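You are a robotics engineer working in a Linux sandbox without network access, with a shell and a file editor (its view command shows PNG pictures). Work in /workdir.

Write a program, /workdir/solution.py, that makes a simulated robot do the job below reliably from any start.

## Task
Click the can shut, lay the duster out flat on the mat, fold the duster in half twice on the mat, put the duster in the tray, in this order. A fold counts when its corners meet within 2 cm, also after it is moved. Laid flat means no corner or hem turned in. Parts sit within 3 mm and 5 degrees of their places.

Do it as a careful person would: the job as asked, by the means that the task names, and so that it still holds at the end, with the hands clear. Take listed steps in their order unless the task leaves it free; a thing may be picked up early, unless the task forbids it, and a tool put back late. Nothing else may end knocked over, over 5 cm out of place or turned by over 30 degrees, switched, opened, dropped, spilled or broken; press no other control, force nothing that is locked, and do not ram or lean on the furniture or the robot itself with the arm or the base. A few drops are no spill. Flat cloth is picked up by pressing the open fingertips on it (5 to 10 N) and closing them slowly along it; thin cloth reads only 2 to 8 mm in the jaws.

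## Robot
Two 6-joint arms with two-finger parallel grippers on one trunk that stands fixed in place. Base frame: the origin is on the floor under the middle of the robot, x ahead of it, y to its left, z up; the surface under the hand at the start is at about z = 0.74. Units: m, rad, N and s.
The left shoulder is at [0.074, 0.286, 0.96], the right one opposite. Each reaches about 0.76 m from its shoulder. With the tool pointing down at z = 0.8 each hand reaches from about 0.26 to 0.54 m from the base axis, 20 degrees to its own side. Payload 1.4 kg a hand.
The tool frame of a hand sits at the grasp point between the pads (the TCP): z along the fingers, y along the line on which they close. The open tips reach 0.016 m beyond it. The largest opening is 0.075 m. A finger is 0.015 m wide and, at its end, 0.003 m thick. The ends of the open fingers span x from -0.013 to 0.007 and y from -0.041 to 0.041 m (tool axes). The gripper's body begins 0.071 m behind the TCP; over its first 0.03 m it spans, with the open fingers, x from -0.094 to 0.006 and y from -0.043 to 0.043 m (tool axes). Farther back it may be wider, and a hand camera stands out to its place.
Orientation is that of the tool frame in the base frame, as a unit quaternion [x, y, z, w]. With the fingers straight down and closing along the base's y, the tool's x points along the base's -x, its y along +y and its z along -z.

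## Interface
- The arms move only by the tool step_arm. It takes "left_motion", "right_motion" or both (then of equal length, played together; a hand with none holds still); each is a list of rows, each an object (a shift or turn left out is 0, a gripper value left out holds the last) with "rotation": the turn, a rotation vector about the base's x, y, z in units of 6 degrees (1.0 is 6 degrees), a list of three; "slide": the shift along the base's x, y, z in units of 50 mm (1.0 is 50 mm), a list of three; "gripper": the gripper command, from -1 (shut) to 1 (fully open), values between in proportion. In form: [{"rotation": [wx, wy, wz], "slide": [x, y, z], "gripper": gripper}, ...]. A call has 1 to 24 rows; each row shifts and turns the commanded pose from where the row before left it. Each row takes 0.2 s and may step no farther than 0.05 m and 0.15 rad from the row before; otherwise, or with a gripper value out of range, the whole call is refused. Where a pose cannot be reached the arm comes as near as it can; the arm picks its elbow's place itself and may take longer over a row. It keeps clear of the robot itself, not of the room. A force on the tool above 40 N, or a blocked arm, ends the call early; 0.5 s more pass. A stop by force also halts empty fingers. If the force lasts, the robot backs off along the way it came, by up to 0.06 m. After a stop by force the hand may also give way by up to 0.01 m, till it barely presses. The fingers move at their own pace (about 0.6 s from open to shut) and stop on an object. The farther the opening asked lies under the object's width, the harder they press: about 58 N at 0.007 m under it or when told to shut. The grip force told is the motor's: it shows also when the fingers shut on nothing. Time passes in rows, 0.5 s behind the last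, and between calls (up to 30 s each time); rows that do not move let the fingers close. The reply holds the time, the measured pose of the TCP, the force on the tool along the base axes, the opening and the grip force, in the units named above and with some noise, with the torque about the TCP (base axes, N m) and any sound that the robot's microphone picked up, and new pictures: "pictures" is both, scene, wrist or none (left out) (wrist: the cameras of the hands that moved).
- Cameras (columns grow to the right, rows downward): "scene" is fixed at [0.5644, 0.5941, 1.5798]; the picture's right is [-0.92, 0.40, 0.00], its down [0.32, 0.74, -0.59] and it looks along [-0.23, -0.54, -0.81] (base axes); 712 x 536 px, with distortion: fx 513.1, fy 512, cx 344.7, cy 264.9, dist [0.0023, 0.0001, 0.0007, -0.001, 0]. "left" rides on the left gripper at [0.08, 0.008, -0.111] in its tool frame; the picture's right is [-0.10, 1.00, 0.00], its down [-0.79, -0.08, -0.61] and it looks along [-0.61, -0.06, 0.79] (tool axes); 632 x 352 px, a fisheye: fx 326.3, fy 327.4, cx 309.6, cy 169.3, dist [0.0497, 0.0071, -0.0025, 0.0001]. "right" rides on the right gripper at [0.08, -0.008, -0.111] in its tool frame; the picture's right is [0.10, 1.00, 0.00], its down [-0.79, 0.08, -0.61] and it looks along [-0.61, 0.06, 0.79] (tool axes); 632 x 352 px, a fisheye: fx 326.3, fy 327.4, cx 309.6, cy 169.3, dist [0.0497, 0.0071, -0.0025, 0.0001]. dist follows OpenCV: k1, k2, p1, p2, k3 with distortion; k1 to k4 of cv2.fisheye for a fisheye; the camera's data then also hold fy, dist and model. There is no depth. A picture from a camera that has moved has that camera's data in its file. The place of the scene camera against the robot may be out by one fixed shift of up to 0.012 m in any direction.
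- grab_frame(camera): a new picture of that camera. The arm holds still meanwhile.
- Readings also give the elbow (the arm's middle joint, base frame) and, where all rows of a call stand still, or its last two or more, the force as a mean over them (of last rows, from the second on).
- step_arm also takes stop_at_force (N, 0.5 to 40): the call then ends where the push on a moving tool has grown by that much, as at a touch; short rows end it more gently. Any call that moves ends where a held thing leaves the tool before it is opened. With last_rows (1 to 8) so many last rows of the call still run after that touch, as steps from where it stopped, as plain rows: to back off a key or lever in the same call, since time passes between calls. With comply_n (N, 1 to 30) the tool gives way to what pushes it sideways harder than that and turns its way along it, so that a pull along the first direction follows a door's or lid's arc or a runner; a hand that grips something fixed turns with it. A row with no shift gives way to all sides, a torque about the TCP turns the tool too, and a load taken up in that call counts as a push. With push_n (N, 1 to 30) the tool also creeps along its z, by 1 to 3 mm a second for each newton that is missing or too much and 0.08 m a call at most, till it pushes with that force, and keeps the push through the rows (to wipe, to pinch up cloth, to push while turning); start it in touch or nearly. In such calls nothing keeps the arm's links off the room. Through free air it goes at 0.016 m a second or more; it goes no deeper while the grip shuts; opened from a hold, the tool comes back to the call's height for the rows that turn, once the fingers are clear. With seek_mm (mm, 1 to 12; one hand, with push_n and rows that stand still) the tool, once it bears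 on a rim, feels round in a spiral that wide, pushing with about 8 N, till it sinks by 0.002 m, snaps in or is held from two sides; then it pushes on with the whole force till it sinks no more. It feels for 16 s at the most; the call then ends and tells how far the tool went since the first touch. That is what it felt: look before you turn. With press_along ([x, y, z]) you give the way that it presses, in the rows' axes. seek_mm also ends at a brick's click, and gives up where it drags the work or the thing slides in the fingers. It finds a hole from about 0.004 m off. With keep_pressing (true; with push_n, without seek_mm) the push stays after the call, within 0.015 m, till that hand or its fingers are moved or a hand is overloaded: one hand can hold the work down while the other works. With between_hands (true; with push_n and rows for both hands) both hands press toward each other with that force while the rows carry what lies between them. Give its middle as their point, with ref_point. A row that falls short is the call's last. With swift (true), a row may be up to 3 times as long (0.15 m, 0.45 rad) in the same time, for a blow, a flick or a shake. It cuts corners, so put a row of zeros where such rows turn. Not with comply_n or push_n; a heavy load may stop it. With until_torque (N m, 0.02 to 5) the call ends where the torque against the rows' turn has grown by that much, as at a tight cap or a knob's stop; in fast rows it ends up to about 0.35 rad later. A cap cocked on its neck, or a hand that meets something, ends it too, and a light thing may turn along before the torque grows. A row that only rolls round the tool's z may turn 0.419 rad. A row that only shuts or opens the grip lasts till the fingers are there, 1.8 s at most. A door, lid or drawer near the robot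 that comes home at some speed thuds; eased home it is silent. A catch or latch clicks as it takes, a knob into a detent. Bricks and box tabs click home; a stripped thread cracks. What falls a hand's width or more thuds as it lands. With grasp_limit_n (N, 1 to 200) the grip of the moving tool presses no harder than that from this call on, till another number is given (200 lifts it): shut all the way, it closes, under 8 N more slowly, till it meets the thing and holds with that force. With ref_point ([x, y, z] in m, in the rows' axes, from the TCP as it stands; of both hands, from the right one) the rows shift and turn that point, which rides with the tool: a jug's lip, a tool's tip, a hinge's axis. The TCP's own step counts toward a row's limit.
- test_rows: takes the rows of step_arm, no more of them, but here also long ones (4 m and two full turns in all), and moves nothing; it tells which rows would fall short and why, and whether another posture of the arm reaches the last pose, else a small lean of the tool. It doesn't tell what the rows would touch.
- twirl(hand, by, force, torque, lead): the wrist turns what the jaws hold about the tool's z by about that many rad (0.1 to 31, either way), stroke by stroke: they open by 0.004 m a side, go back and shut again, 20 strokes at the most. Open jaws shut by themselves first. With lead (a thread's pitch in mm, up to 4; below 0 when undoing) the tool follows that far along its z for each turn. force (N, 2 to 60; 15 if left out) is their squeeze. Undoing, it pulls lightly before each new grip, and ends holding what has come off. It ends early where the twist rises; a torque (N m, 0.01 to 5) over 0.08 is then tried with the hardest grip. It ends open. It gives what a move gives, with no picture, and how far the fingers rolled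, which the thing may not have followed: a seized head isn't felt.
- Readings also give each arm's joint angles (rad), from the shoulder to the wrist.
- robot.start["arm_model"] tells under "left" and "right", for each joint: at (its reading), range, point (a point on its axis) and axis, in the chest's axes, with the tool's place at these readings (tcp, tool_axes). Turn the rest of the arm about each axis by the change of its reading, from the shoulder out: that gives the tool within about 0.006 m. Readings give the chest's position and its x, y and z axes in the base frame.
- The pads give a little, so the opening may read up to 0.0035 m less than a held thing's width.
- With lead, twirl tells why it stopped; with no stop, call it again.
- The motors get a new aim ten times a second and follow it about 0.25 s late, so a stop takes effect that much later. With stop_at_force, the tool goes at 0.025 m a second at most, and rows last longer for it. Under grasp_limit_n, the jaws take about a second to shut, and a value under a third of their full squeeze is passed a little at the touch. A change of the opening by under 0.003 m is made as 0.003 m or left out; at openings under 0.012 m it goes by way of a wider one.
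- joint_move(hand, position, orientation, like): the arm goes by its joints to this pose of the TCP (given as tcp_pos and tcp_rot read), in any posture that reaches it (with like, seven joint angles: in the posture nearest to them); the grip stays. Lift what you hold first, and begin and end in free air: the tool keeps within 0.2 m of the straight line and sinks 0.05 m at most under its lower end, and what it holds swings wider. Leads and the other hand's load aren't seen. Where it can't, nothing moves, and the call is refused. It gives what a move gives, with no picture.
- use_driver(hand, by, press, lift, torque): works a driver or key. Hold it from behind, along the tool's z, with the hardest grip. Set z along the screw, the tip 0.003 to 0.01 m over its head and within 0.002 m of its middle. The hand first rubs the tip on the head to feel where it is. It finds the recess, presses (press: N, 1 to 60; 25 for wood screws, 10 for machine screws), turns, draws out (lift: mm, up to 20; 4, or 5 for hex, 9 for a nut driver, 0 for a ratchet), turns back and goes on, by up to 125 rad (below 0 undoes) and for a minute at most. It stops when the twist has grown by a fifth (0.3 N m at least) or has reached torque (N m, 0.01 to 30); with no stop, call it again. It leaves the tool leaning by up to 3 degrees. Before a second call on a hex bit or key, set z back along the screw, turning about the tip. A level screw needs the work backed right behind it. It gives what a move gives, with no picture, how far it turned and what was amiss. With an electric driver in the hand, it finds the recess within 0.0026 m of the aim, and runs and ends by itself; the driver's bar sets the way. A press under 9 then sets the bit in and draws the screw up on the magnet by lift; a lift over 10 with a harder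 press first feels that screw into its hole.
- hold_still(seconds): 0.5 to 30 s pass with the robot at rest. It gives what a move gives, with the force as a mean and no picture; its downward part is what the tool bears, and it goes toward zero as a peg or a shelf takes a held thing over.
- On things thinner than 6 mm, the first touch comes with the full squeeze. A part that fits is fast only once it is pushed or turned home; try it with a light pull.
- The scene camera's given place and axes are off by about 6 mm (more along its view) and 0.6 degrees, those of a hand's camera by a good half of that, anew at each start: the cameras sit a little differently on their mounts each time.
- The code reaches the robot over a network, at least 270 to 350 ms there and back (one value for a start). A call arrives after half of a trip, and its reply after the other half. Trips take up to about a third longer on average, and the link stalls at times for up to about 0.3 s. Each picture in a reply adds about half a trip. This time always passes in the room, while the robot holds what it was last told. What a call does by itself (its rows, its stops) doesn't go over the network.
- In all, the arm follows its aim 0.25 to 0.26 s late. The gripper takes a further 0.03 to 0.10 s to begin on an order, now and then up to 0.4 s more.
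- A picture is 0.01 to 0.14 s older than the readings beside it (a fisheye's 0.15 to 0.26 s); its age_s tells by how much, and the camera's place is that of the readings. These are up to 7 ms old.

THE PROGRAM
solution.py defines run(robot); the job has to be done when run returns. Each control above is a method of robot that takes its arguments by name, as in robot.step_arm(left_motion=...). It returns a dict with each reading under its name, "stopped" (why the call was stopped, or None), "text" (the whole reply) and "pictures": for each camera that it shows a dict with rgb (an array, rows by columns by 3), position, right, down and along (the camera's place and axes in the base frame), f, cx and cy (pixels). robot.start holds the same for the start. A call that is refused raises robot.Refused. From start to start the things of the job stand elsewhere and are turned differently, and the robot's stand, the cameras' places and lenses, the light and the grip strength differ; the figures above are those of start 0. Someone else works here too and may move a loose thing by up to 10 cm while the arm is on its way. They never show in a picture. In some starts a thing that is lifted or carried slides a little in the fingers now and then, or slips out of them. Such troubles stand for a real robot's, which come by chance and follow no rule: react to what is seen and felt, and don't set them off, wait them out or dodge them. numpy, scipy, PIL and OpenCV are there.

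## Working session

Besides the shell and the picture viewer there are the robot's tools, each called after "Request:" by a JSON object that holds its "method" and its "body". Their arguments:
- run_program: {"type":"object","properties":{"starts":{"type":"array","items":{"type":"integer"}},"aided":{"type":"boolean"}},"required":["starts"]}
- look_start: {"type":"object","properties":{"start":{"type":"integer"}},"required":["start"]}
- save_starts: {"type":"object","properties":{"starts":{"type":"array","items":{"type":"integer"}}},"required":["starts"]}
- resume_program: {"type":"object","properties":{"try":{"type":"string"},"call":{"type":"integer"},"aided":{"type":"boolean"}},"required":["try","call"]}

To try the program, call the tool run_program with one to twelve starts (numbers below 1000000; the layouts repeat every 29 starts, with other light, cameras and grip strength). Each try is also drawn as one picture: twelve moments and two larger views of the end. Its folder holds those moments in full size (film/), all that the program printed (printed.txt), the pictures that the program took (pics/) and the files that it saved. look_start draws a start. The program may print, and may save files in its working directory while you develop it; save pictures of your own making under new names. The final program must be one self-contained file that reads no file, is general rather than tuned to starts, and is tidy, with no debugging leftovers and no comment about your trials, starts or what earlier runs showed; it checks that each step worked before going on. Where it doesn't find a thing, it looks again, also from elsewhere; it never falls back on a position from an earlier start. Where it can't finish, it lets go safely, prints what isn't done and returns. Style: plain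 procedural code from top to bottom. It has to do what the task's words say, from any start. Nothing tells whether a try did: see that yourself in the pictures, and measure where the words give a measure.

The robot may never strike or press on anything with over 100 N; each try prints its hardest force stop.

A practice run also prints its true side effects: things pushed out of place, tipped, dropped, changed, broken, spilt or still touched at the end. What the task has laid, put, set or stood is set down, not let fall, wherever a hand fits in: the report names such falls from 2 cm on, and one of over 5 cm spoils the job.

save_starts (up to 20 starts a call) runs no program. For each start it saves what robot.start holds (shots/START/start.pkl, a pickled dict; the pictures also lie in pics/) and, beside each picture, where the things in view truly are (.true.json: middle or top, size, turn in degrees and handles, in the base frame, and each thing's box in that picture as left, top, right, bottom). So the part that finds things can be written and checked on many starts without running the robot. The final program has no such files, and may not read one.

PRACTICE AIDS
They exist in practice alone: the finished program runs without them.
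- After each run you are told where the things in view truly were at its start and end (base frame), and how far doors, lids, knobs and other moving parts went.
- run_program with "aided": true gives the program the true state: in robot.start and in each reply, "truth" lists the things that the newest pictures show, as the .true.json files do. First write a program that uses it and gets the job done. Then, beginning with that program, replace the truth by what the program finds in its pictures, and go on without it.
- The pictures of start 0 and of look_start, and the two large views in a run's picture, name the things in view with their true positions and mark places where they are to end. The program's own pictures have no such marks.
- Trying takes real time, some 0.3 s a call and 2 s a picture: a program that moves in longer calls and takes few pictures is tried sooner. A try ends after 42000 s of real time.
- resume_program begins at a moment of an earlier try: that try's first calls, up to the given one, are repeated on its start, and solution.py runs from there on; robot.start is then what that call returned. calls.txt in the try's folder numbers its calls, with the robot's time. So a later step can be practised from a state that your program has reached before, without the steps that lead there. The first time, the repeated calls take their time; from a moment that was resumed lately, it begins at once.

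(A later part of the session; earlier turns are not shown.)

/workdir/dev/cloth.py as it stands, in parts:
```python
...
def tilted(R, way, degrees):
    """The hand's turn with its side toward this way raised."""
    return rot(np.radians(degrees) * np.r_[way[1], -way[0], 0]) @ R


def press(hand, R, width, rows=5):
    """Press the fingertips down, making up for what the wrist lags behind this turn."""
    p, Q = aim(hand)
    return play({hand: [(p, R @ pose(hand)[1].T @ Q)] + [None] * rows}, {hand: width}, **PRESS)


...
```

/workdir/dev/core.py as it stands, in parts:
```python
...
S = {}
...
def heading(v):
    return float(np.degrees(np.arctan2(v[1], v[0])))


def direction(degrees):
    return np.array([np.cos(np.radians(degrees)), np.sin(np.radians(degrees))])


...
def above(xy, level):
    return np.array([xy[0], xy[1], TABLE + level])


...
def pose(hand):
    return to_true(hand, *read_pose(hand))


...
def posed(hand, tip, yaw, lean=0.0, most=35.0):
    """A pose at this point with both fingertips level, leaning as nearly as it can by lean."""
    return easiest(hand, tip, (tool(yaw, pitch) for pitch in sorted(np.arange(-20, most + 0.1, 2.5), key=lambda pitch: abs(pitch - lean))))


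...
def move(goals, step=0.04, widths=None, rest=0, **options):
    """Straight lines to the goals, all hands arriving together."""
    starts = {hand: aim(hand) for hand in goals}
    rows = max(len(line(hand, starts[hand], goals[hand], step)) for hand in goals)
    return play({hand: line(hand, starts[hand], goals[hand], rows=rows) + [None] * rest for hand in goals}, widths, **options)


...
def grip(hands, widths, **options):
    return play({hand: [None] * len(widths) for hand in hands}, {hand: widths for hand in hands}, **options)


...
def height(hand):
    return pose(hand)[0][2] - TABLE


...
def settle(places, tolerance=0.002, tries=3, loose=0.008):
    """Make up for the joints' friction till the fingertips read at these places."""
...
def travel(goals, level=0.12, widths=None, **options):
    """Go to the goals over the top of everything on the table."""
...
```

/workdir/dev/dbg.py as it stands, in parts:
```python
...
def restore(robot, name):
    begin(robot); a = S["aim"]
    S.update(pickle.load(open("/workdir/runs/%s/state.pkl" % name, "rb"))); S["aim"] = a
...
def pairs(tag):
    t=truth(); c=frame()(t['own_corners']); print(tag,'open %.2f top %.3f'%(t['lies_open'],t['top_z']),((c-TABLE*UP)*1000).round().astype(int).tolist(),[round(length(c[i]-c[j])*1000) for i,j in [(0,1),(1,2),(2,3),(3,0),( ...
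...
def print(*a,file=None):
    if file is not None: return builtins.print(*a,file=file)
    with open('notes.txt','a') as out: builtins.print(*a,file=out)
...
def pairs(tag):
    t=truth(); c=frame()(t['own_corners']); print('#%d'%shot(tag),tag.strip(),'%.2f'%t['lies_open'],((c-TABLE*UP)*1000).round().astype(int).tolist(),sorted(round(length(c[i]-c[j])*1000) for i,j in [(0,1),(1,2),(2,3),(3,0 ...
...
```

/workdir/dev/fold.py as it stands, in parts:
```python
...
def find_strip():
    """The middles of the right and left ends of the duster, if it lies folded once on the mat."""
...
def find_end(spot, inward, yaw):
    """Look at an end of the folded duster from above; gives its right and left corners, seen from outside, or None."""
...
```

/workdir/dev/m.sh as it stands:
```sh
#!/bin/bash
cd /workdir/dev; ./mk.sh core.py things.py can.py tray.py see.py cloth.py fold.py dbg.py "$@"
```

```bash
cd /workdir/dev; cat things.py can.py tray.py see.py
```

```text
# ---------------------------------------------------------------- finding things

CAN = {"colour": "yellow", "radius": 0.0255, "height": 0.038}
LID = {"colour": "greenish", "radius": 0.0285, "height": 0.012}
TRAY_SIDE, TRAY_HEIGHT = 0.225, 0.03


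def ring_mean(image, inner, outer):
    steps = np.arange(-int(outer), int(outer) + 1)
    far = np.hypot(*np.meshgrid(steps, steps))
    kernel = ((far >= inner) & (far <= outer)).astype(np.float32)
    return cv2.filter2D(image.astype(np.float32), -1, kernel / kernel.sum())


def find_disc(view, disc, centre, reach, level=None):
    """The middle of a round top within reach of a point, and how much of its rim shows (0 to 1)."""
    cell = 0.002 if reach > 0.2 else 0.001 if reach > 0.03 else 0.0005
    level, place = level or disc["height"], camera_pose(view)[0]
    grid, log, seen = overhead(view, centre, reach + disc["radius"] + 0.02, level, cell)
    log = cv2.GaussianBlur(log, (0, 0), 0.8)
    toward, drop = (place[:2] - centre[:2]) / cell, disc["height"] / (place[2] - TABLE - level + disc["height"])
    gx, gy = (cv2.Sobel(log, -1, *order) / (8000 * cell) for order in ((0, 1), (1, 0)))
    radius, score = disc["radius"] / cell, np.zeros(seen.shape, np.float32)
    for angle in range(0, 180, 6):
        c, s = direction(angle)
        edge = np.linalg.norm(c * gx + s * gy, axis=2) - np.linalg.norm(c * gy - s * gx, axis=2)
        edge = (np.clip(edge, 0, None) / (np.abs(edge) + 0.04) * seen).astype(np.float32)
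        for spoke in (radius * direction(angle), -radius * direction(angle)):
            foot = reach < 0.03 and (toward - spoke) @ spoke > 0
            rims = [(spoke, 0.4), (spoke + drop * (toward - spoke), 0.6)] if foot else [(spoke, 1.0)]
            for (x, y), weight in rims:
                score += weight / 60 * cv2.warpAffine(edge, np.float32([[1, 0, -y], [0, 1, -x]]), edge.shape)
    paint = colour(log, disc["colour"]) & seen
    score *= (ring_mean(paint, 0, 0.85 * radius) > 0.45) & (np.linalg.norm(grid - centre[:2], axis=2) < reach)
    if disc is CAN:
        score *= 1 - ring_mean(paint, 1.15 * radius, 1.35 * radius)
    best = np.unravel_index(score.argmax(), score.shape)
    near = np.clip(score - 0.85 * score[best], 0, None) * (np.linalg.norm(grid - grid[best], axis=2) < 0.005) + 1e-12
    return np.tensordot(near, grid, 2) / near.sum(), float(score[best])


def find_tray(view):
    """The tray's middle and turn, or None if the view does not show all of it."""
    cell, centre = 0.002, S["mat"][:2] + [0, 0.25]
    grid, foot, _ = overhead(view, centre, 0.36, 0.002, cell)
    _, rim, seen = overhead(view, centre, 0.36, TRAY_HEIGHT, cell)
    for part in blobs(tidy(colour(foot, "blue") & colour(rim, "blue") & seen), 0.01 / cell ** 2):
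        middle, size, turn = cv2.minAreaRect(grid[part].astype(np.float32))
        if np.abs(np.array(size) - TRAY_SIDE).max() < 0.022:
            return np.array(middle), wrap(turn, 90)
    return None


def ring(centre, radius, top):
    return np.array([above(centre + radius * direction(a), top) for a in range(0, 360, 15)])


def clutter(view, centre, reach):
    """Posts on the coloured things that lie round a point."""
    grid, log, seen = overhead(view, centre, reach, 0.005, 0.003)
    mask = tidy((np.ptp(log, axis=2) > 0.45) & (log.max(2) > 4) & ~colour(log, "green") & seen, 2)
    return np.c_[grid[mask], np.where(colour(log, "yellow")[mask], TABLE + 0.06, TABLE + 0.03)][::2]


def hand_view(hand):
    return views()[hand] if hand in S["reply"].get("pictures", {}) else look(hand)


def viewpoint(xy, R, distance):
    return above(xy, 0.0) - distance * R[:, 2] + 0.5 * max(0, distance - 0.06) * R[:, 0]


def hover(hand, xy, R, distance, width=OPEN):
    """Look at a point from this far back along the fingers."""
    travel({hand: reaching(hand, viewpoint(xy, R, distance), R)}, 0.1, {hand: width}, pictures="wrist")
    return hand_view(hand)


def overlook(hand, xy, distance=0.26):
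    """Look down on a point from high up, leaning no more than the arm needs."""
    turns = [tool(heading(xy - shoulder(hand)[:2]) + off, pitch) for pitch in range(0, 45, 5) for off in (0, -45, 45, -90, 90)]
    return hover(hand, xy, max(turns, key=lambda R: min(0.2, margin(hand, viewpoint(xy, R, distance), R))), distance)


def search(disc, hand):
    """Find a disc in the scene picture, or else by sweeping the hand's camera over the table."""
    centre = S["mat"][:2] + [0, -0.2]
    xy, score = find_disc(look(), disc, centre, 0.4)
    for spot in centre + [(-0.08, -0.05), (0.06, -0.05), (-0.08, -0.25), (0.0, 0.12)]:
        if score > 0.35:
            break
        xy, score = find_disc(overlook(hand, spot, 0.2), disc, spot, 0.22)
    return xy if score > 0.35 else None


def search_tray():
    """Find the tray in the scene picture, or else from high above with the left hand's camera."""
    tray = find_tray(look())
    for dx, dy in ((0.0, 0.3), (-0.06, 0.25), (0.06, 0.35)):
        if tray is None:
            tray = find_tray(overlook("left", S["mat"][:2] + [dx, dy]))
    return tray


def tray_posts(middle, turn):
    along = np.linspace(-1, 1, 21)[:, None]
    return np.array([above(xy, TRAY_HEIGHT) for a in turn + np.arange(0, 360, 90)
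                     for xy in middle + TRAY_SIDE / 2 * (direction(a) + along * direction(a + 90))])


# ---------------------------------------------------------------- the can

def stance(hand, places, width, posts, leans=(0, -5, 5, -10, 10, -15, 15, 20)):
    """The turn at each of these places, and one lean for all, that is easy to reach and clear of the posts."""
    def best_turn(p, lean):
        outward = heading(p - shoulder(hand))
        return min((abs(off) / 90 + 30 * max(0, 0.2 - margin(hand, p, tool(outward + off, lean)))
                    + 150 * max(0, 0.025 - clearance(hand_points(p, tool(outward + off, lean), width), posts)), outward + off)
                   for off in range(-90, 91, 15))

    options = {lean: [best_turn(p, lean) for p in places] for lean in leans}
    lean = min(leans, key=lambda lean: abs(lean) / 20 + sum(cost for cost, _ in options[lean]))
    return [tool(yaw, lean) for _, yaw in options[lean]], lean


def take_lid(hand, lid, level, can):
    """Grip the lid, which lies at this height; gives the hand's lean, or None."""
    places, posts = [above(lid, level + 0.002), above(can, 0.032)], np.zeros((0, 3))
    for distance, reach in ((0.12, 0.13), (0.04, 0.025)):
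        (R, _), lean = stance(hand, places, OPEN, posts)
        travel({hand: (places[0] - distance * R[:, 2], R)}, 0.1, {hand: OPEN}, pictures="wrist")
        view = hand_view(hand)
        lid, score = find_disc(view, LID, lid, reach, level + LID["height"])
        if score < 0.35:
            return None
        places[0] = above(lid, level + 0.002)
        if level == 0:
            posts = clutter(view, lid, 0.12)
    spot = places[0] + 0.004 * R[:, 0] * [1, 1, 0]
    if lower(hand, spot, R):
        S["lid_level"] = height(hand) - level
        grip([hand], [0], grasp_limit_n=24)
    return lean if 0.05 < opening(hand) < 0.064 else None


def seat_lid(hand, can, lean):
    """Carry the lid to the can and feel it down over the rim; gives the can's place, or None."""
    aside, level, width = 0.075, 0.085, 6
    for _ in range(6):
        (R,), _ = stance(hand, [above(can, 0.032)], 0.06, np.zeros((0, 3)), [lean])
        side = R[:, 1] * np.sign(R[:, 1] @ (S["lid_from"][0] - above(can, 0.04)))
        travel({hand: (above(can, 0.04) + aside * side - (level - 0.04) * R[:, 2] - 0.015 * R[:, 0], R)}, 0.085, pictures="wrist")
        view, tip = hand_view(hand), pose(hand)[0][:2]
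        lid, rim = find_disc(view, LID, tip, 0.02, height(hand) + LID["height"] - S["lid_level"])
        if rim < 0.3 or opening(hand) < 0.05:
            return None
        seen, rim = find_disc(view, CAN, can, 0.13)
        print("can", seen, rim, lid - tip) #dbg
        ready = rim > 0.35 and length(seen - can) < 0.025 and aside > 0
        can, aside, level = (seen, 0.075, 0.085) if rim > 0.35 else (can, 0.0, 0.18)
        if ready:
            spot = tip + find_disc(view, CAN, can, 0.01)[0] - lid
            travel({hand: (above(spot, 0.056), R)}, 0.085)
            settle({hand: above(spot, 0.047)}, 0.0012, 4)
            grip([hand], [0] * 8, push_n=8, seek_mm=width, press_along=[0, 0, -1])
            show("seek", [hand]) #dbg
            if height(hand) - S["lid_level"] < 0.035 or width > 8:
                return can
            width += 2
    return None


def put_lid_down(hand):
    """Set a lid that is still in the hand back on the table, and open the hand."""
    if opening(hand) > 0.02 and opening(hand) < 0.07:
        travel({hand: (S["lid_from"][0] + 0.02 * UP, S["lid_from"][1])}, 0.085)
        shift([hand], -0.025 * UP, 0.005, stop_at_force=5)
    grip([hand], [OPEN] * 2, grasp_limit_n=200)


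def press_lid(hand, can):
    """Press on the lid with the fingertips; gives where it lies and the height of its top, or None."""
    R = aim(hand)[1]
    move({hand: (above(can, 0.04) - 0.045 * R[:, 2], R)}, 0.02, rest=2, pictures="wrist")
    lid, score = find_disc(hand_view(hand), LID, can, 0.025, 0.045)
    if score < 0.35:
        return None
    for off in (0.004, -0.006):
        if "snap" in S["heard"] or "click" in S["heard"]:
            break
        spot = lid + off * R[:2, 0]
        move({hand: (above(spot, 0.065), R)}, 0.02, {hand: 0.02}, rest=2)
        settle({hand: above(spot, 0.056)})
        grip([hand], [0.02] * 14, push_n=30, press_along=[0, 0, -1])
        S["lid_top"] = height(hand)
        show("press", [hand]) #dbg
        move({hand: (above(aim(hand)[0], 0.09), R)}, 0.012, rest=1)
        travel({hand: aim(hand)}, 0.05)
    return lid


def close_can():
    hand, lid, level = "right", None, 0.0
    for _ in range(6):
        if level == 0:
            park()
            can, lid = search(CAN, hand), search(LID, hand)
            if can is None or lid is None:
                continue
        lean = take_lid(hand, lid, level, can)
        S["lid_from"], S["heard"], level = pose(hand), "", 0.0
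        can = None if lean is None else seat_lid(hand, can, lean)
        if can is None:
            put_lid_down(hand)
            continue
        grip([hand], [OPEN] * 2, grasp_limit_n=200)
        lid = press_lid(hand, can)
        if "snap" in S["heard"] or "click" in S["heard"]:
            S["can"] = can
            return True
        if lid is not None:
            level = S["lid_top"] - LID["height"]
    return False


# ---------------------------------------------------------------- the tray

def wall_grip(tray, wall, along, flip, lean):
    """The hand's pose on one of the tray's walls."""
    middle, turn = tray
    xy = middle + (TRAY_SIDE / 2 - 0.003) * direction(turn + wall) + along * direction(turn + wall + 90)
    return above(xy, 0.013), tool(turn + wall + flip, lean)


def slide_tray(tray, goal, posts):
    """Slide the tray by one wall; gives the hand's poses at the start and the end, or None."""
    hand = "left"
    goal = goal[0], tray[1] + wrap(goal[1] - tray[1], 90)

    def cost(choice):
        poses = [wall_grip(place, *choice) for place in (tray, goal)]
        return (abs(choice[1]) * 10 + abs(choice[3]) / 20 + 30 * max(0, 0.3 - min(margin(hand, *p) for p in poses))
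                + sum(abs(wrap(heading(-R[:, 0]) - heading(p - shoulder(hand)))) / 180 for p, R in poses)
                + 150 * max(0, 0.03 - min(clearance(hand_points(*p, 0.045), posts) for p in poses)))

    choice = min(((wall, along, flip, lean) for wall in (0, 90, 180, 270) for along in (-0.06, 0, 0.06)
                  for flip in (-90, 90) for lean in (0, 10, 20)), key=cost)
    p, R = wall_grip(tray, *choice)
    travel({hand: (p + 0.035 * UP, R)}, widths={hand: 0.045})
    settle({hand: p + 0.03 * UP}, 0.004)
    if not (shift([hand], -0.028 * UP, 0.005, stop_at_force=8) and settle({hand: p}, 0.003)):
        return None
    grip([hand], [0], grasp_limit_n=25)
    if not 0.0015 < opening(hand) < 0.012:
        return None
    before, off = pose(hand), aim(hand)[0] - pose(hand)[0]
    rows = int(max(length(goal[0] - tray[0]) / 0.015, abs(goal[1] - tray[1]) / 4)) + 1
    path = [wall_grip((tray[0] + t * (goal[0] - tray[0]), tray[1] + t * (goal[1] - tray[1])), *choice) for t in np.arange(1, rows + 1) / rows]
    play({hand: [(q + off * UP, Q) for q, Q in path] + [None] * 2})
    settle({hand: path[-1][0]}, 0.004, 1)
    return before, pose(hand)


def move_tray(goal, posts, tolerance):
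    """Bring the tray to a place, looking after each slide. The place that it came from is kept."""
    slid = None
    for attempt in range(5):
        tray = search_tray()
        if tray is None:
            park()
            continue
        if slid and "tray_home" not in S:
            (p0, R0), (p1, R1) = slid
            back = R0 @ R1.T
            S["tray_home"] = p0[:2] + back[:2, :2] @ (tray[0] - p1[:2]), tray[1] + heading(back[:, 0])
        S["tray"], place = tray, goal(tray)
        if length(place[0] - tray[0]) < tolerance and abs(wrap(place[1] - tray[1], 90)) < 6:
            return True
        if attempt < 4:
            slid = slide_tray(tray, place, posts)
            grip(["left"], [0.045] * 2, grasp_limit_n=200)
            shift(["left"], 0.06 * UP, 0.02)
            park()
    return False


def clear_mat():
    """Slide the tray off the mat, to its left."""
    x, y, turn, _, half = S["mat"]
    return move_tray(lambda tray: (np.array([np.clip(tray[0][0], x - 0.05, 0.5), y + half + 0.145]), np.degrees(turn)), np.zeros((0, 3)), 0.015)


# ---------------------------------------------------------------- seeing the duster

HEM = 0.297
STEP = 0.002


def covered(view):
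    """The pixels that the robot itself fills."""
    log = view["log"]
    mask = tidy((np.ptp(log, axis=2) < 0.22) & (log.max(2) < 4.3), 5).astype(np.uint8)
    if view["name"] == "scene":
        return mask
    points = project(view, hand_points(*to_true(view["name"], view["pivot"], view["tool"]), view["opening"]))
    fingers = points[:30].reshape(5, 2, 3, 2)
    for part in (fingers[:, 0], fingers[:, 1], fingers[4]):
        cv2.fillConvexPoly(mask, cv2.convexHull(part.reshape(-1, 2).astype(np.int32)), 1)
    return cv2.dilate(mask, np.ones((9, 9), np.uint8))


def duster_borders(view, centre, half, level=0.003):
    """The outlines of the duster's visible parts, largest first: points anticlockwise in even steps, and which are not hidden."""
    cell = 0.0015 if half > 0.2 else 0.001
    grid, log, seen = overhead(view, centre, half, level, cell)
    hidden = ~seen | (overhead(dict(view, log=covered(view)), centre, half, level, cell)[1] > 0)
    hidden[[0, -1]] = hidden[:, [0, -1]] = True
    hidden = cv2.dilate(hidden.astype(np.uint8), np.ones((5, 5), np.uint8)) > 0
    borders = []
    for part in blobs(tidy(colour(log, "yellow") & seen), 0.0005 / cell ** 2):
        columns, rows = max(cv2.findContours(part.astype(np.uint8), cv2.RETR_EXTERNAL, cv2.CHAIN_APPROX_NONE)[0], key=len)[:, 0].T
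        points = sum(np.roll(grid[rows, columns], k, axis=0) for k in (-1, 0, 1)) / 3
        walked = np.r_[0, np.cumsum(np.linalg.norm(np.diff(points, axis=0), axis=1))]
        picks = np.searchsorted(walked, np.arange(0, walked[-1], STEP))
        if cv2.contourArea(points.astype(np.float32), True) < 0:
            picks = picks[::-1]
        borders.append((points[picks], ~hidden[rows, columns][picks]))
    return borders


def duster_border(view, centre, half, level=0.003):
    return (duster_borders(view, centre, half, level) or [(np.zeros((0, 2)), np.zeros(0, bool))])[0]


def hem_from(border, sure, start, way):
    """The straight stretch of outline that leaves a point: a point on it, its direction and its length."""
    found = border[start], unit(border[(start + 10 * way) % len(border)] - border[start]), 0.0
    for reach in (0.025, 0.04, 0.06, 0.08, 0.12, 0.16, 0.2, 0.25):
        picks = (start + way * np.arange(4, int(reach / STEP))) % len(border)
        middle = border[picks].mean(0)
        along, across = np.linalg.svd(border[picks] - middle, full_matrices=False)[2]
        if not sure[picks].all() or np.abs((border[picks] - middle) @ across).max() > 0.002 + 0.025 * reach:
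            break
        found = (middle, along * np.sign(along @ found[1]), reach) if reach < 0.1 else found[:2] + (reach,)
    return found


def corners_of(border, sure):
    """The outline's tips. Ways and hems are the directions and straight lengths to the right and left, seen from outside."""
    ahead, behind = np.roll(border, -10, axis=0) - border, np.roll(border, 10, axis=0) - border
    angles = np.degrees(np.arctan2(behind[:, 1], behind[:, 0]) - np.arctan2(ahead[:, 1], ahead[:, 0])) % 360
    sharpest = np.min([np.roll(angles, k) for k in range(-7, 8)], axis=0) if len(border) else angles
    corners = []
    for i in np.nonzero((angles == sharpest) & (angles < 140) & sure)[0]:
        (a, right, hem_a), (b, left, hem_b) = hem_from(border, sure, i, 1), hem_from(border, sure, i, -1)
        angle, tip = (heading(left) - heading(right)) % 360, border[i]
        if 60 < angle < 120 and min(hem_a, hem_b) > 0:
            tip = a + right * np.linalg.solve(np.c_[right, -left], b - a)[0]
        blunt = np.linalg.norm(border - tip, axis=1).min()
        corners.append({"tip": tip, "point": border[i], "angle": angle, "inward": heading(right) + angle / 2, "ways": (right, left),
                        "hems": (hem_a, hem_b), "blunt": blunt, "clean": abs(angle - 90) < 15 and min(hem_a, hem_b) > 0.03 and blunt < 0.008})
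    return corners


def corners_in(view, centre, half, level=0.003):
    return [corner for part in duster_borders(view, centre, half, level) for corner in corners_of(*part)]


def area_of(border):
    """An outline's area as a share of the whole duster's."""
    return cv2.contourArea(border.astype(np.float32)) / HEM ** 2 if len(border) else 0.0


def corner_at(border, sure, point, inward):
    """The corner at a point of an outline; where the outline is round, a blunt one stands in."""
    near = [c for c in corners_of(border, sure) if length(c["point"] - point) < 0.012 and abs(wrap(c["inward"] - inward)) < 50]
    blunt = {"tip": point, "point": point, "angle": 180, "inward": inward, "ways": (direction(inward - 45), direction(inward + 45)),
             "hems": (0, 0), "blunt": 0.02, "clean": False}
    return min(near, key=lambda c: length(c["point"] - point), default=blunt)


def outermost(parts, outward, centre=(0, 0), reach=np.inf):
    """The visible corner that stands out farthest in a direction, within reach of a point, or None."""
    found = []
    for border, sure in parts:
        points = border[sure & (np.linalg.norm(border - centre, axis=1) < reach)]
        if len(points):
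            found.append(corner_at(border, sure, points[np.argmax(points @ direction(outward))], outward + 180))
    return max(found, key=lambda c: c["point"] @ direction(outward), default=None)


def four_corners(border, face=0.0):
    """The outline's corners toward near right, far right, far left and near left, and the sides that end at them."""
    four = [outermost([(border, np.ones(len(border), bool))], face + outward) for outward in (-135, -45, 45, 135)]
    return four, np.array([length(four[k]["tip"] - four[k - 1]["tip"]) for k in range(4)])


def beyond_mat(border):
    """How far an outline reaches over the mat's edge."""
    x, y, turn, a, b = S["mat"]
    return float((np.abs((border - [x, y]) @ rot([0, 0, turn])[:2, :2]) - [a, b]).max())
```

```bash
cd /workdir/dev; cat n.sh sh.py wf.py some.py; ./n.sh 074 'lower|releas|strip|scoop|behind|lines|crease|lifted|coming|open |square|stowed|==|down' 0 1 8 14 16 17 28
```

```text
#!/bin/bash
# n.sh RUN include-regex [starts]
r=$1; p=$2; shift; shift
for d in $( [ $# -gt 0 ] && for s in "$@"; do echo /workdir/runs/${r}_start$s; done || ls -dv /workdir/runs/${r}_*); do echo "--- ${d##*start}"; grep -E "$p" $d/notes.txt | sed -e 's/array//g; s/np.float64//g; s/, / /g; s/  */ /g; s/\[ /[/g; s/[()]//g' | tr '\n' '|'; echo; done
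import sys,glob,cv2,numpy as np,os,re
# sh.py cols run regex [starts...] : the saved overhead shots
cols=int(sys.argv[1]); W=1260//cols; ims=[]
for r in ['/workdir/runs/%s_start%s'%(sys.argv[2],s) for s in sys.argv[4:]] or sorted(glob.glob('/workdir/runs/%s_*'%sys.argv[2]),key=lambda r:int(r.split('start')[1])):
    for f in sorted(glob.glob(r+'/s*.jpg')):
        b=os.path.basename(f)[1:-4]
        if re.search(sys.argv[3],b):
            im=cv2.resize(cv2.imread(f),(W,W),interpolation=cv2.INTER_AREA); t=r.split('start')[1]+':'+b.lstrip('0')
            cv2.putText(im,t,(2,11),0,.4,(0,0,0),3); cv2.putText(im,t,(2,11),0,.4,(255,255,255),1); ims.append(im)
print(len(ims))
while len(ims)%cols: ims.append(0*ims[0])
cv2.imwrite('/workdir/tmp/a.png',np.vstack([np.hstack(ims[i:i+cols]) for i in range(0,len(ims),cols)]))
import sys,glob,cv2,numpy as np,os
# wf.py cols run_start ... : the filmed wrist crops
cols=int(sys.argv[1]); W=1260//cols; ims=[]
for a in sys.argv[2:]:
    for f in sorted(glob.glob('/workdir/runs/%s_start%s/w*.jpg'%tuple(a.split('_')))):
        im=cv2.resize(cv2.imread(f)[150:310,205:445],(W,W*2//3),interpolation=cv2.INTER_CUBIC); t=a.split('_')[1]+':'+os.path.basename(f)[5:-4]
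        cv2.putText(im,t,(2,11),0,.4,(0,0,0),3); cv2.putText(im,t,(2,11),0,.4,(255,255,255),1); ims.append(im)
while len(ims)%cols: ims.append(0*ims[0])
cv2.imwrite('/workdir/tmp/a.png',np.vstack([np.hstack(ims[i:i+cols]) for i in range(0,len(ims),cols)]))
import sys,glob,cv2,numpy as np,os
# some.py cols crop run_start:n,n ...
cols=int(sys.argv[1]); c=int(sys.argv[2]); W=1260//cols; ims=[]
for a in sys.argv[3:]:
    r,ns=a.split(':'); r,s=r.split('_')
    for n in ns.split(','):
        f=glob.glob('/workdir/runs/%s_start%s/s%03d_*.jpg'%(r,s,int(n)))[0]; im=cv2.imread(f); k=c*im.shape[0]//315
        im=cv2.resize(im[k:im.shape[0]-k,k+k//2:im.shape[0]-k+k//2],(W,W),interpolation=cv2.INTER_CUBIC); t=s+':'+os.path.basename(f)[1:-4].lstrip('0')
        cv2.putText(im,t,(2,11),0,.4,(0,0,0),3); cv2.putText(im,t,(2,11),0,.4,(255,255,255),1); ims.append(im)
while len(ims)%cols: ims.append(0*ims[0])
cv2.imwrite('/workdir/tmp/a.png',np.vstack([np.hstack(ims[i:i+cols]) for i in range(0,len(ims),cols)]))
--- 0
== can True t=81|== tray t=107|== flat True t=353| lower left [[0.359 0.208] 93 1]| lower right [[0.332 -0.082] 90 0]|#8 released 0.49 [[322 -87 2] [332 -77 3] [359 201 15] [369 206 1]] [14 18]|strip? 0.473 [0.288 0.144 0.301 0.133] [94 2 85 3 90 3 93 2]|== once t=442| scoop 24.5 z -1.1 o 6.3| behind 0.00 seen 1.00|#13 lifted 0.38 [[362 -36 33] [355 -26 42] [359 196 1] [355 196 15]] [15 15]| lines [[0.004 -0. ] [0.154 0.164]]| crease [0.15 0.165] spare 6.5 short 64.8 z 40.4| lines [[0.003 0.001] [0.156 0.163]]| crease [0.152 0.162] spare 7.9 short 57.2 z 31.0| lines [[0.004 0. ] [0.15 0.16]]| crease [0.146 0.159] spare 2.1 short 44.8 z 24.4| lines [[0.003 0. ] [0.148 0.157]]| crease [0.145 0.157] spare 0.9 short 41.6 z 24.6|#14 coming 0.25 [[359 128 31] [364 136 44] [360 195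 1] [361 201 17]] [73 74]|#15 open 0.26 [[360 195 1] [350 198 27] [359 200 15] [357 203 25]] [25 28]|square? 0.249 [0.15 0.157 0.151 0.137] [84 3 90 5 91 4 95 5]|== twice t=509| scoop 41.4 z 1.9 o 3.7|#19 scooped 0.23 [[346 161 35] [366 168 16] [358 173 30] [374 182 1]] [34 49]| behind 0.00 seen 0.75|#21 lifted 0.12 [[387 63 226] [411 70 214] [400 74 226] [450 75 197]] [58 70]|#22 down 0.22 [[373 404 64] [394 411 47] [386 415 61] [401 425 5]] [59 69]|#23 open 0.23 [[402 425 5] [390 438 17] [374 443 16] [388 444 19]] [28 36]|== stowed t=571|#24 stowed 0.23 [[404 421 5] [393 440 5] [374 444 8] [390 445 6]] [28 38]|
--- 1
== can True t=68|== tray t=94|== flat True t=473| lower left [[0.339 0.217] 91 1]| lower right []| lower left [[0.338 0.217] 91 1]| lower right [[0.322 -0.076] 92 2]|#10 released 0.50 [[322 -78 6] [327 -66 4] [345 210 19] [338 218 1]] [13 21]|strip? 0.487 [0.296 0.134 0.302 0.147] [92 1 90 1 90 2 94 3]|== once t=585| scoop 30.4 z -0.7 o 9.5| behind 0.00 seen 1.00|#15 lifted 0.43 [[341 -20 45] [346 -16 49] [336 236 15] [331 237 1]] [8 15]| lines [[-0.026 -0.026] [0.24 0.15]]| crease [0.26 0.17] spare 95.3 short 62.5 z 44.4| lines [[-0.027 -0.028] [0.211 0.095]]| crease [0.231 0.115] spare 61.1 short 1.1 z 14.1|#16 coming 0.28 [[315 71 13] [347 173 39] [338 237 16] [333 237 1]] [168 168]|#17 open 0.28 [[310 84 3] [335 236 28] [333 237 1] [338 238 16]] [157 158]|square? 0.304 [0.19 0.162 0.127 0.193] [56 0 107 4 92 2 86 4]|== twice t=649|
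--- 8
== can True t=64|== tray t=88|== flat True t=242| lower left []| lower right []| lower left [[0.342 0.322] 91 1]| lower right [[0.305 0.03 ] 91 1]|#6 released 0.51 [[298 31 1] [303 36 3] [343 316 15] [341 324 1]] [7 16]|strip? 0.486 [0.297 0.146 0.301 0.144] [90 6 82 7 90 2 92 2]|== once t=331| scoop 28.2 z -1.8 o 7.0| behind 0.00 seen 1.00|#11 lifted 0.40 [[334 98 32] [335 102 49] [348 323 8] [341 330 1]] [12 17]| lines [[-0.008 -0.006] [0.151 0.159]]| crease [0.158 0.165] spare 13.0 short 62.3 z 40.4| lines [[-0.008 -0.006] [0.141 0.149]]| crease [0.148 0.155] spare 3.4 short 41.5 z 27.6| lines [[-0.008 -0.006] [0.139 0.147]]| crease [0.148 0.153] spare 2.2 short 35.6 z 27.2| lines [[-0.009 -0.006] [0.14 0.145]]| crease [0.148 0.152] spare 2.5 short 34.2 z 25.6|#12 coming 0.26 [[351 258 25] [351 262 39] [349 325 7] [342 330 1]] [76 78]|#13 open 0.26 [[349 325 7] [346 325 15] [342 330 1] [350 333 12]] [14 15]|square? 0.256 [0.147 0.149 0.161 0.145] [94 2 83 2 90 2 93 3]|== twice t=390| scoop 33.9 z 2.5 o 5.9|#17 scooped 0.23 [[339 301 31] [355 302 24] [348 304 14] [345 310 13]] [19 21]| behind 0.00 seen 1.00|#19 lifted 0.12 [[386 195 238] [369 195 242] [380 196 227] [379 200 230]] [17 19]|#20 down 0.21 [[368 510 54] [384 512 49] [377 512 39] [381 524 34]] [19 28]|#21 open 0.24 [[368 521 22] [373 532 28] [366 533 33] [379 540 18]] [21 22]|== stowed t=452|#22 stowed 0.24 [[367 522 9] [368 533 9] [371 538 5] [366 538 9]] [16 17]|
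--- 14
== can True t=60|== tray t=87|== flat True t=377| lower left [[0.318 0.225] 97 1]| lower right []| lower left [[0.317 0.225] 97 0]| lower right [[0.351 -0.06 ] 92 6]|#9 released 0.51 [[351 -60 10] [354 -56 8] [322 218 5] [313 231 4]] [5 16]|strip? 0.481 [0.283 0.147 0.316 0.147] [88 1 62 15 89 2 93 3]|== once t=466| scoop 26.9 z -1.1 o 3.2| behind 0.00 seen 1.00|#14 lifted 0.38 [[352 4 28] [351 14 38] [315 217 5] [310 227 2]] [12 14]| lines [[-0.001 0.005] [0.146 0.158]]| crease [0.147 0.153] spare 1.6 short 63.1 z 40.3|#15 coming 0.26 [[346 134 34] [349 139 48] [315 217 5] [310 227 2]] [104 106]|#16 open 0.26 [[339 151 17] [317 221 6] [329 226 14] [310 227 2]] [76 82]|square? 0.252 [0.151 0.148 0.153 0.144] [83 3 93 6 90 2 97 1]|== twice t=522| scoop 49.4 z 2.4 o 4.1|#20 scooped 0.20 [[334 166 18] [330 182 38] [317 183 19] [322 183 34]] [26 26]| behind 0.00 seen 0.98|#22 lifted 0.11 [[396 71 228] [389 86 250] [382 88 245] [379 90 228]] [28 28]|#23 down 0.20 [[375 444 43] [372 460 66] [365 461 61] [360 463 45]] [27 28]|#24 open 0.24 [[371 505 18] [364 508 13] [375 509 24] [363 519 12]] [18 20]|== stowed t=585|#25 stowed 0.24 [[366 507 14] [364 510 11] [374 510 22] [362 519 12]] [15 18]|
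--- 16
== can True t=83|== tray t=109|== flat True t=300| lower left [[0.336 0.214] 91 2]| lower right []| lower left [[0.335 0.214] 91 2]| lower right [[0.316 -0.079] 91 1]|#6 released 0.52 [[313 -81 1] [327 -77 15] [335 204 12] [336 214 1]] [15 20]|strip? 0.481 [0.29 0.142 0.299 0.146] [78 1 90 2 87 4 93 3]|== once t=387|
--- 17
== can True t=62|== tray t=88|== flat True t=335| lower left []| lower right []| lower left []| lower right [[0.276 0.011] 90 2]| lower left []| lower right [[0.276 0.014] 94 1]|
--- 28
== can True t=87|== tray t=111|== flat True t=368|
```

```bash
cd /workdir/dev; python3 sh.py 7 074 'releas|_truly\.|truly$|lifted|coming|open$|scooped|stowed' 0 1 8 14 16; ls ../runs/074_start17 ../runs/074_start16; tail -12 ../runs/074_start16/log.txt | cut -c1-220; tail -22 ../runs/074_start28/log.txt | cut -c1-200
```

```text
38
../runs/074_start16:
calls.txt
film
film.png
log.txt
notes.txt
pics
printed.txt
s001_truly_t=112_0.29.jpg
s002_hang_0.16.jpg
s003_wedge_0.43.jpg
s004_truly_t=272_0.94.jpg
s005_truly_t=300_0.97.jpg
s006_released.jpg
s007_truly.jpg
solution.py
state.pkl

../runs/074_start17:
calls.txt
film
film.png
log.txt
notes.txt
pics
printed.txt
s001_truly_t=90_0.24.jpg
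s002_hang_0.18.jpg
s003_wedge_0.68.jpg
s004_truly_t=217_0.90.jpg
s005_truly_t=241_0.94.jpg
s006_truly_t=306_0.93.jpg
s007_truly_t=335_0.97.jpg
solution.py
state.pkl
387 travel<park l [217 416 218] d[ 3 -6 12] y20 p-1 r0.1 f[ 0  0 -2] o74.7 r [ 221 -409  218] d[-1 -1 12] y-21 p0 r-0.1 f[-2  1 -1] o74.4  
392 travel<hover l [331 211 138] d[ 4 -2 -8] y-2 p-0 r0.3 f[-4  1 -1] o74.7  
396 travel<hover l [282 -86 123] d[  3   2 -10] y-3 p17 r-1.2 f[-3  3  0] o74.7  
398 travel<scoop l [385 -85  60] d[ -2   4 -10] y-1 p10 r3.1 f[-4  5  1] o43.7  
400 lower<scoop l [377 -72  24] d[ 7 -1  7] y-2 p8 r4.9 f[ 3 -6  0] o43.7  
401 settle<lower l [387 -75  36] d[ 3  2 -1] y-2 p9 r3.7 f[-2  2 -2] o43.7  
402 settle<lower l [382 -70  24] d[ 5 -1  4] y-2 p8 r4.8 f[ 3 -5 -1] o43.7  
404 lower<scoop l [382 -70  15] d[ 5 -1 -3] y-2 p8 r4.4 f[ 1 -2  1] o43.4  
405 settle<lower l [385 -74  19] d[  3   0 -11] y-2 p9 r3.7 f[-4  5  0] o43.4  
407 settle<lower l [387 -76  16] d[ -1   3 -16] y-2 p10 r3.3 f[2 0 2] o43.4  
408 settle<lower l [381 -69   3] d[ 2  0 -7] y-2 p9 r4.2 f[ 2 -3  4] o43.4  
413 travel<park l [218 409 233] d[ 2  1 -3] y21 p0 r0.6 f[-1 -1 -1] o75.0 r [ 221 -409  218] d[-1 -1 12] y-20 p0 r-0.1 f[-1  1 -2] o74.4  
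377 settle<lower r [ 228 -132   27] d[ 0 -2 -6] y55 p-17 r0.5 f[0 0 1] o58.0  
379 lower<pinch r [ 229 -130   10] d[-1 -3 -5] y55 p-16 r0.5 f[0 0 2] o58.0  
380 settle<lower r [ 227 -133    8] d[ 0 -3 -5] y55 p-17 r0.5 f[0 0 2] o58.0  
382 press<pinch r [ 226 -136    3] d[ 1 -1 -9] y56 p-18 r0.1 f[ 0 -2  8] o58.0  
390 shut<pinch r [ 225 -136    3] d[ 2 -1 -9] y56 p-18 r0.1 f[0 0 9] o2.2  
392 pinch<take_corner r [ 227 -136    9] d[ 0  0 11] y56 p-18 r0.0 f[ 1  2 -2] o2.2  
396 travel<hover l [244 153  72] d[-2  2 -2] y-48 p1 r-0.3 f[0 0 1] o58.0  
398 lower<pinch l [243 150  32] d[-4 -1 -4] y-49 p1 r-0.3 f[0 0 1] o58.0  
399 settle<lower l [244 149  32] d[0 0 0] y-49 p1 r-0.4 f[0 1 2] o58.0   left hand out of reach, approached as far as the arm can: row 1 (row 1: the arm would meet the other arm; short by 0.007 m and 
401 travel<hover l [233 158  70] d[ 1 -2  0] y-48 p-0 r-0.3 f[0 0 2] o40.0  
403 lower<pinch l [239 150  39] d[0 0 0] y-48 p-0 r-0.2 f[0 1 2] o40.0   left hand out of reach, approached as far as the arm can: row 3 (row 3: the arm would meet the other arm; short by 0.01 m and 0
405 travel<hover l [231 156  68] d[2 0 2] y-48 p0 r-0.1 f[-1  0  1] o59.9  
407 lower<pinch l [239 150  42] d[0 0 0] y-49 p0 r1.8 f[0 1 2] o59.9   left hand out of reach, approached as far as the arm can: row 3 (row 3: the arm would meet the other arm; short by 0.014 m and 0.
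410 travel<hover l [233 157  69] d[ 1 -1  1] y-48 p-0 r1.1 f[-1  0  2] o59.9  
412 lower<pinch l [237 151  25] d[ 6 -5  3] y-47 p-1 r-1.9 f[-1  1  0] o59.9  
413 settle<lower l [247 142  25] d[ 3 -3  4] y-47 p-0 r-1.9 f[-2  2  0] o59.9  
414 settle<lower l [247 143  25] d[0 0 4] y-47 p-0 r-1.9 f[0 0 1] o59.9  
415 lower<pinch l [248 142  19] d[0 0 0] y-47 p0 r-2.0 f[ 0 -1  2] o59.9   left hand out of reach, approached as far as the arm can: row 3 (row 3: the arm would meet the other arm; short by 0.004 m an
416 set_down<run r [ 226 -136    9] d[0 0 0] y56 p-18 r0.0 f[ 2  3 -2] o2.2   right hand out of reach, approached as far as the arm can: row 1 (row 1: the arm would meet the other arm; short by 0.006 
418 release<set_down r [ 226 -137    9] d[1 1 0] y56 p-18 r-0.0 f[ 2  2 -2] o16.0  
419 release<set_down r [ 226 -137    9] d[0 0 0] y56 p-18 r-0.0 f[ 2  2 -2] o16.0   right hand out of reach, approached as far as the arm can: row 1 (row 1: the arm would meet the other arm; short by 
424 travel<park l [217 410 223] d[3 0 7] y20 p-0 r-0.7 f[-1 -2 -2] o75.1 r [ 219 -410  233] d[ 1  0 -3] y-20 p0 r-0.2 f[-1  1 -2] o75.1  
```

View /workdir/tmp/a.png

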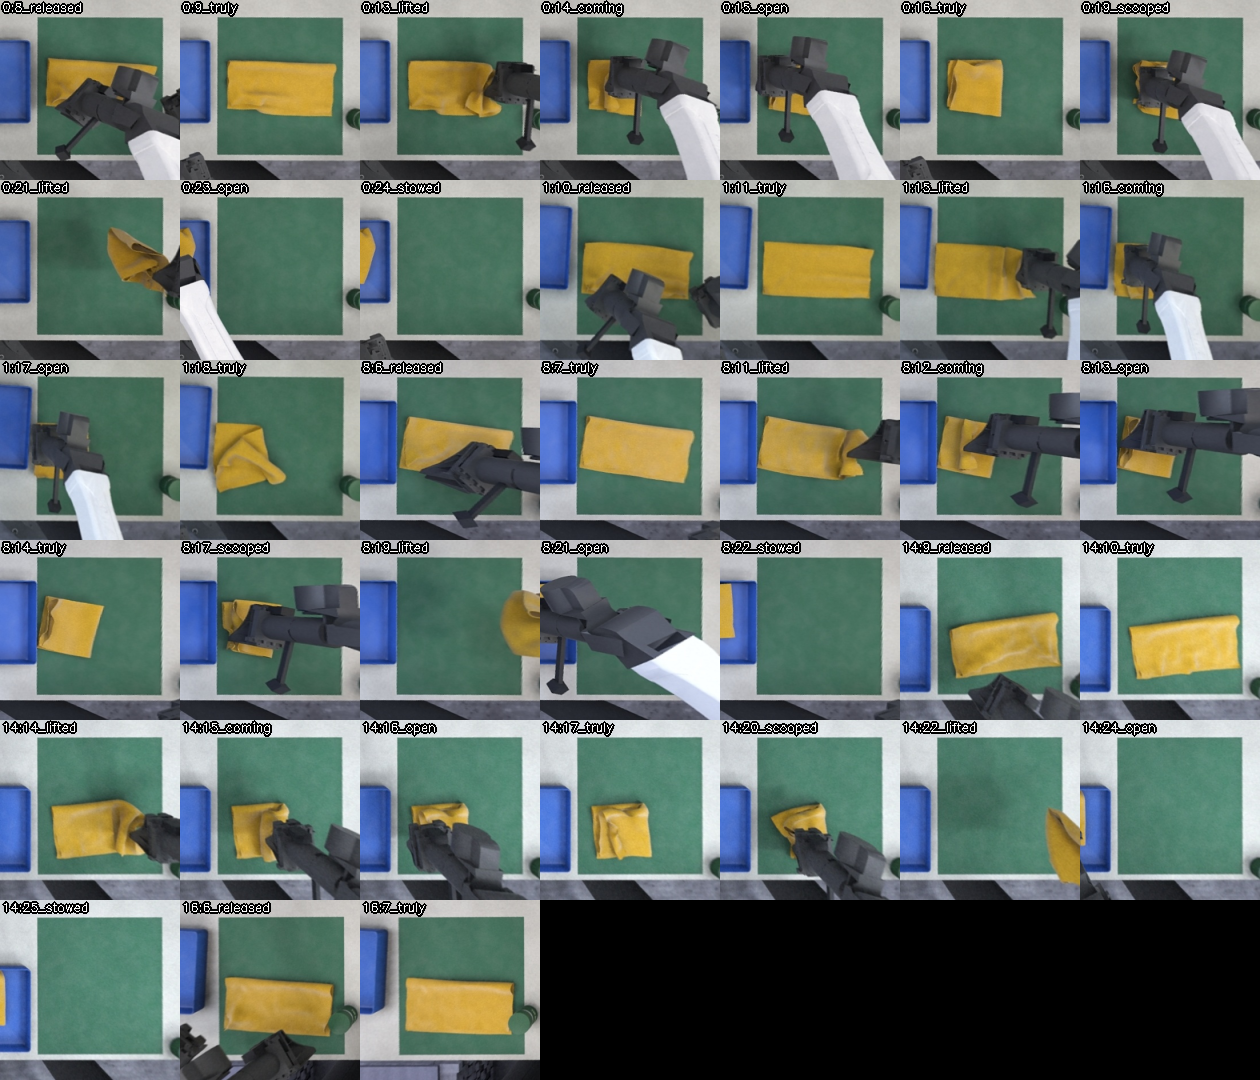

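```bash
cd /workdir/dev; ./n.sh 074 'truly [01]' 0 1 8 14 16; python3 wf.py 6 074_0 074_1 074_8 074_14; cat ../shots/0/pics/*scene.true.json | head -c 2500
```

```text
--- 0
#9 truly 0.50 [[324 -89 2] [332 -80 4] [356 199 13] [361 202 1]] [12 13]|#16 truly 0.26 [[359 196 1] [357 201 10] [346 201 16] [355 206 13]] [16 20]|
--- 1
#11 truly 0.52 [[324 -82 4] [326 -73 3] [339 213 15] [335 215 1]] [9 15]|#18 truly 0.31 [[311 73 8] [291 226 16] [333 237 1] [337 240 16]] [166 170]|
--- 8
#7 truly 0.51 [[298 30 1] [303 35 3] [349 316 7] [342 323 1]] [7 12]|#14 truly 0.26 [[349 326 5] [346 326 9] [342 330 1] [350 333 10]] [10 12]|
--- 14
#10 truly 0.52 [[345 -58 10] [350 -55 8] [315 216 7] [310 227 2]] [6 13]|#17 truly 0.27 [[339 151 17] [316 221 5] [310 227 2] [329 227 12]] [77 82]|
--- 16
#7 truly 0.51 [[318 -86 1] [331 -85 11] [332 200 7] [332 210 1]] [12 16]|
{"time_s": 0.0, "things": [{"name": "wax can", "centre": [0.321, -0.156, 0.759], "size": [0.054, 0.054, 0.039], "yaw": -100.0, "tilt": 0, "foot_top_z": [0.74, 0.779], "box": [299, 180, 324, 209]}, {"name": "wax can lid", "centre": [0.328, -0.326, 0.746], "size": [0.058, 0.058, 0.013], "yaw": 99.0, "tilt": 0, "foot_top_z": [0.74, 0.753], "box": [270, 141, 295, 162]}, {"name": "duster", "centre": [0.478, -0.141, 0.76], "corners": [[0.409, -0.22, 0.752], [0.56, -0.081, 0.748], [0.473, -0.033, 0.742], [0.393, -0.158, 0.741]], "top_z": 0.808, "own_corners": [[0.409, -0.117, 0.741], [0.409, -0.22, 0.752], [0.515, -0.112, 0.741], [0.473, -0.033, 0.742]], "lies_open": 0.24, "box": [202, 187, 283, 264]}, {"name": "mat", "top": [0.41, 0.055, 0.74], "size": [0.348, 0.38], "yaw": -90.0}, {"name": "tray", "top": [0.426, 0.296, 0.744], "size": [0.214, 0.214], "yaw": -91.0}, {"name": "crayon", "centre": [0.321, -0.411, 0.748], "size":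 [0.1, 0.016, 0.018], "yaw": -20.0, "tilt": 30, "foot_top_z": [0.736, 0.759], "box": [254, 125, 295, 133]}, {"name": "tray", "centre": [0.426, 0.296, 0.755], "size": [0.225, 0.225, 0.03], "yaw": -91.0, "tilt": 0, "foot_top_z": [0.74, 0.77], "box": [267, 315, 442, 487]}]}
```

View /workdir/tmp/a.png

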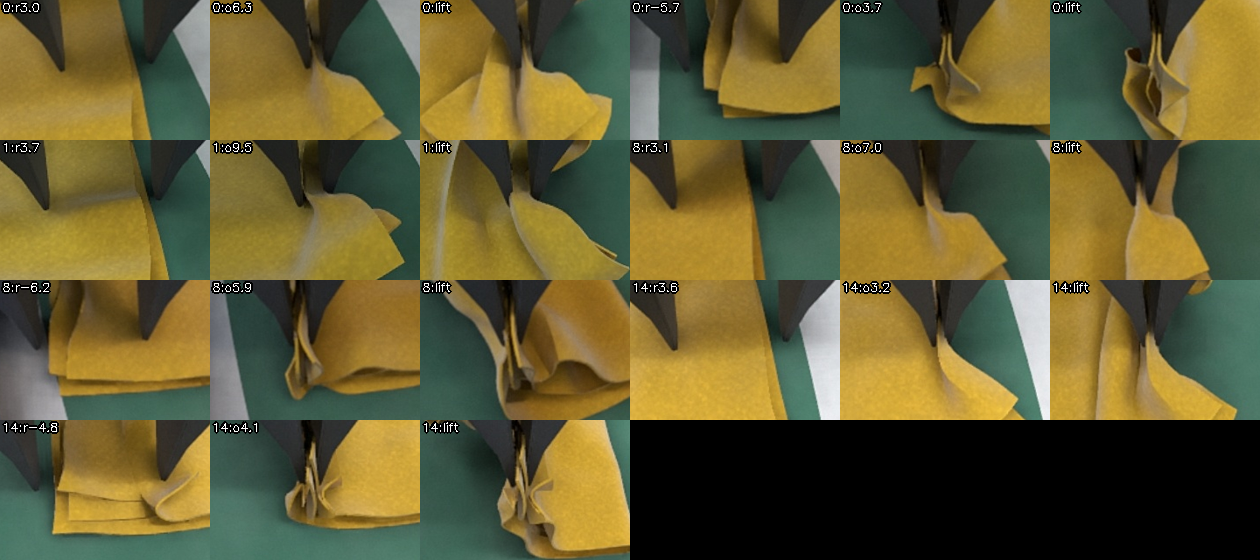

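```bash
cd /workdir/dev; cat e36.py callat.sh; ./callat.sh 074_start8 331; cat > e37.py <<'E'
V={}; LIMIT=9999
def vee(hand, xy, inward, width, force, tilts):
    way=direction(inward); out=[]
    R0=posed(hand,above(xy,0),inward-90)[1]
    travel({hand:(above(xy,0.04),R0)},0.06,{hand:width})
    for t in tilts:
        R=tilted(R0,way,t)
        move({hand:(above(xy,0.014),R)},0.015,rest=1); settle({hand:above(xy,0.011)},0.002,2)
        press(hand,R,width,6)
        row=[]
        for f in force:
            grip([hand],[width]*4,push_n=f,press_along=[0,0,-1])
            row.append('r%.2f z%.2f f%s'%(np.degrees(pose(hand)[1][2,1]),height(hand)*1000,np.round(S['reply'][hand+'_wrist_force']).astype(int).tolist()))
        print(t,*row, S['reply'][hand+'_moment'])
        move({hand:(above(xy,0.02),R)},0.015)
def run(robot):
    restore(robot,'074_start8')
    right,left=find_strip(); face=heading(left-right)
    b,a=find_end(right,face,face-90); inward=heading(a-b)-90
    spot=a+0.42*(b-a)
    print('mat'); vee('left',spot+0.02*direction(inward)+[0.13,0],inward,0.06,(4,8,16),(-5,-2.5,0,2.5,5))
    print('edge'); vee('left',spot+0.02*direction(inward),inward,0.06,(4,8,16),(-4,-2,0,2,4,6,8))
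    pairs('after')
E
./m.sh e37.py
```

```text
V={}; LIMIT=9999
def film(hand,tag):
    im=S['reply']['pictures'][hand]['rgb'][::-1,::-1,::-1]; COUNT[0]+=1; cv2.imwrite('w%03d_%s.jpg'%(COUNT[0],tag),im)
def scoop_test(hand, spot, inward, yaw, wide, tilt, stay, push, tag, steps=4):
    """stay: 0 centre stays, 1 inner finger stays"""
    way, drop = direction(inward), wide / 2 * np.radians(tilt); P={"push_n": push, "press_along": [0, 0, -1]}
    start, slant = spot + (wide / 2 - 0.008) * way, rot(-np.radians(tilt) * np.r_[direction(inward + 90), 0])
    R = easiest(hand, above(start, 0), (slant @ tool(yaw, lean) for lean in range(0, 40, 3)))[1]
    travel({hand: (above(start - 0.004 * way, 0.05), R)}, 0.06, {hand: wide})
    if not lower(hand, above(start, 0.008 + drop), R): print('nolower'); return
    grip([hand], [wide] * 7, pictures='wrist', **P); film(hand,tag)
    for k in range(1,steps+1):
        behind = (start - pose(hand)[0][:2]) @ way + stay*wide/2*k/steps
        move({hand: (aim(hand)[0] + np.r_[behind * way, -drop / steps], R)}, 0.02, {hand: wide*(1-k/steps)}, rest=2, pictures='wrist', **P); film(hand,'%.0f'%((pose(hand)[0][:2] - spot) @ way * 1000))
    shut([hand], 1); here=pose(hand)[0][:2]
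    carry(hand, here, way, yaw, [(0.01, 0.03),(0.025,0.045)], pictures="wrist"); film(hand,'o%.1f'%(opening(hand)*1000))
    carry(hand, here, way, yaw, [(0.0, 0.025),(-0.01,0.012)]); grip([hand],[0.03,0.05,0.05]); shift([hand],np.r_[-0.015*way,0.0],0.01); shift([hand],0.06*UP)
def edge_at(hand, spot, inward, yaw):
    border, sure = duster_border(hover(hand, spot, posed(hand, above(spot, 0.1), yaw)[1], 0.1, 0.07), spot, 0.1, 0.003)
    edge = (border - spot)[sure & (np.abs((border - spot) @ direction(inward+90)) < 0.015)] @ direction(inward)
    return spot + np.clip(edge.min() if len(edge) else 0.0, -0.03, 0.03) * direction(inward)
def scoop_series(variants):
    for k,(wide,tilt,stay,push) in enumerate(variants):
        t=np.array([c['tip'] for c in four_corners(find_duster()[0])[0]]); face=heading(t[3]-t[0])-90
        spot,inward,yaw=[(0.6*t[0]+0.4*t[1],face+90,face),(0.6*t[3]+0.4*t[2],face-90,face),(0.5*t[0]+0.5*t[3],face,face-90)][k%3]
        scoop_test('left',edge_at('left',spot,inward,yaw),inward,yaw,wide,tilt,stay,push,'w%d_t%d_s%.1f_p%d'%(wide*1000,tilt,stay,push))
def run(robot):
    restore(robot,'072_start%d'%startno())
    scoop_series([(0.055,10,0,7),(0.055,3,1,4),(0.055,10,1,4),(0.055,3,0,7),(0.055,25,1,4)])
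#!/bin/bash
awk -v t=$2 '$2>=t-3 && $2<=t+3' /workdir/runs/$1/calls.txt | tr '\n' ';'; echo
151 331.3 s step_arm;152 331.6 s grab_frame;153 332.9 s grab_frame;
dups ['play', 'report', 'pairs']
```

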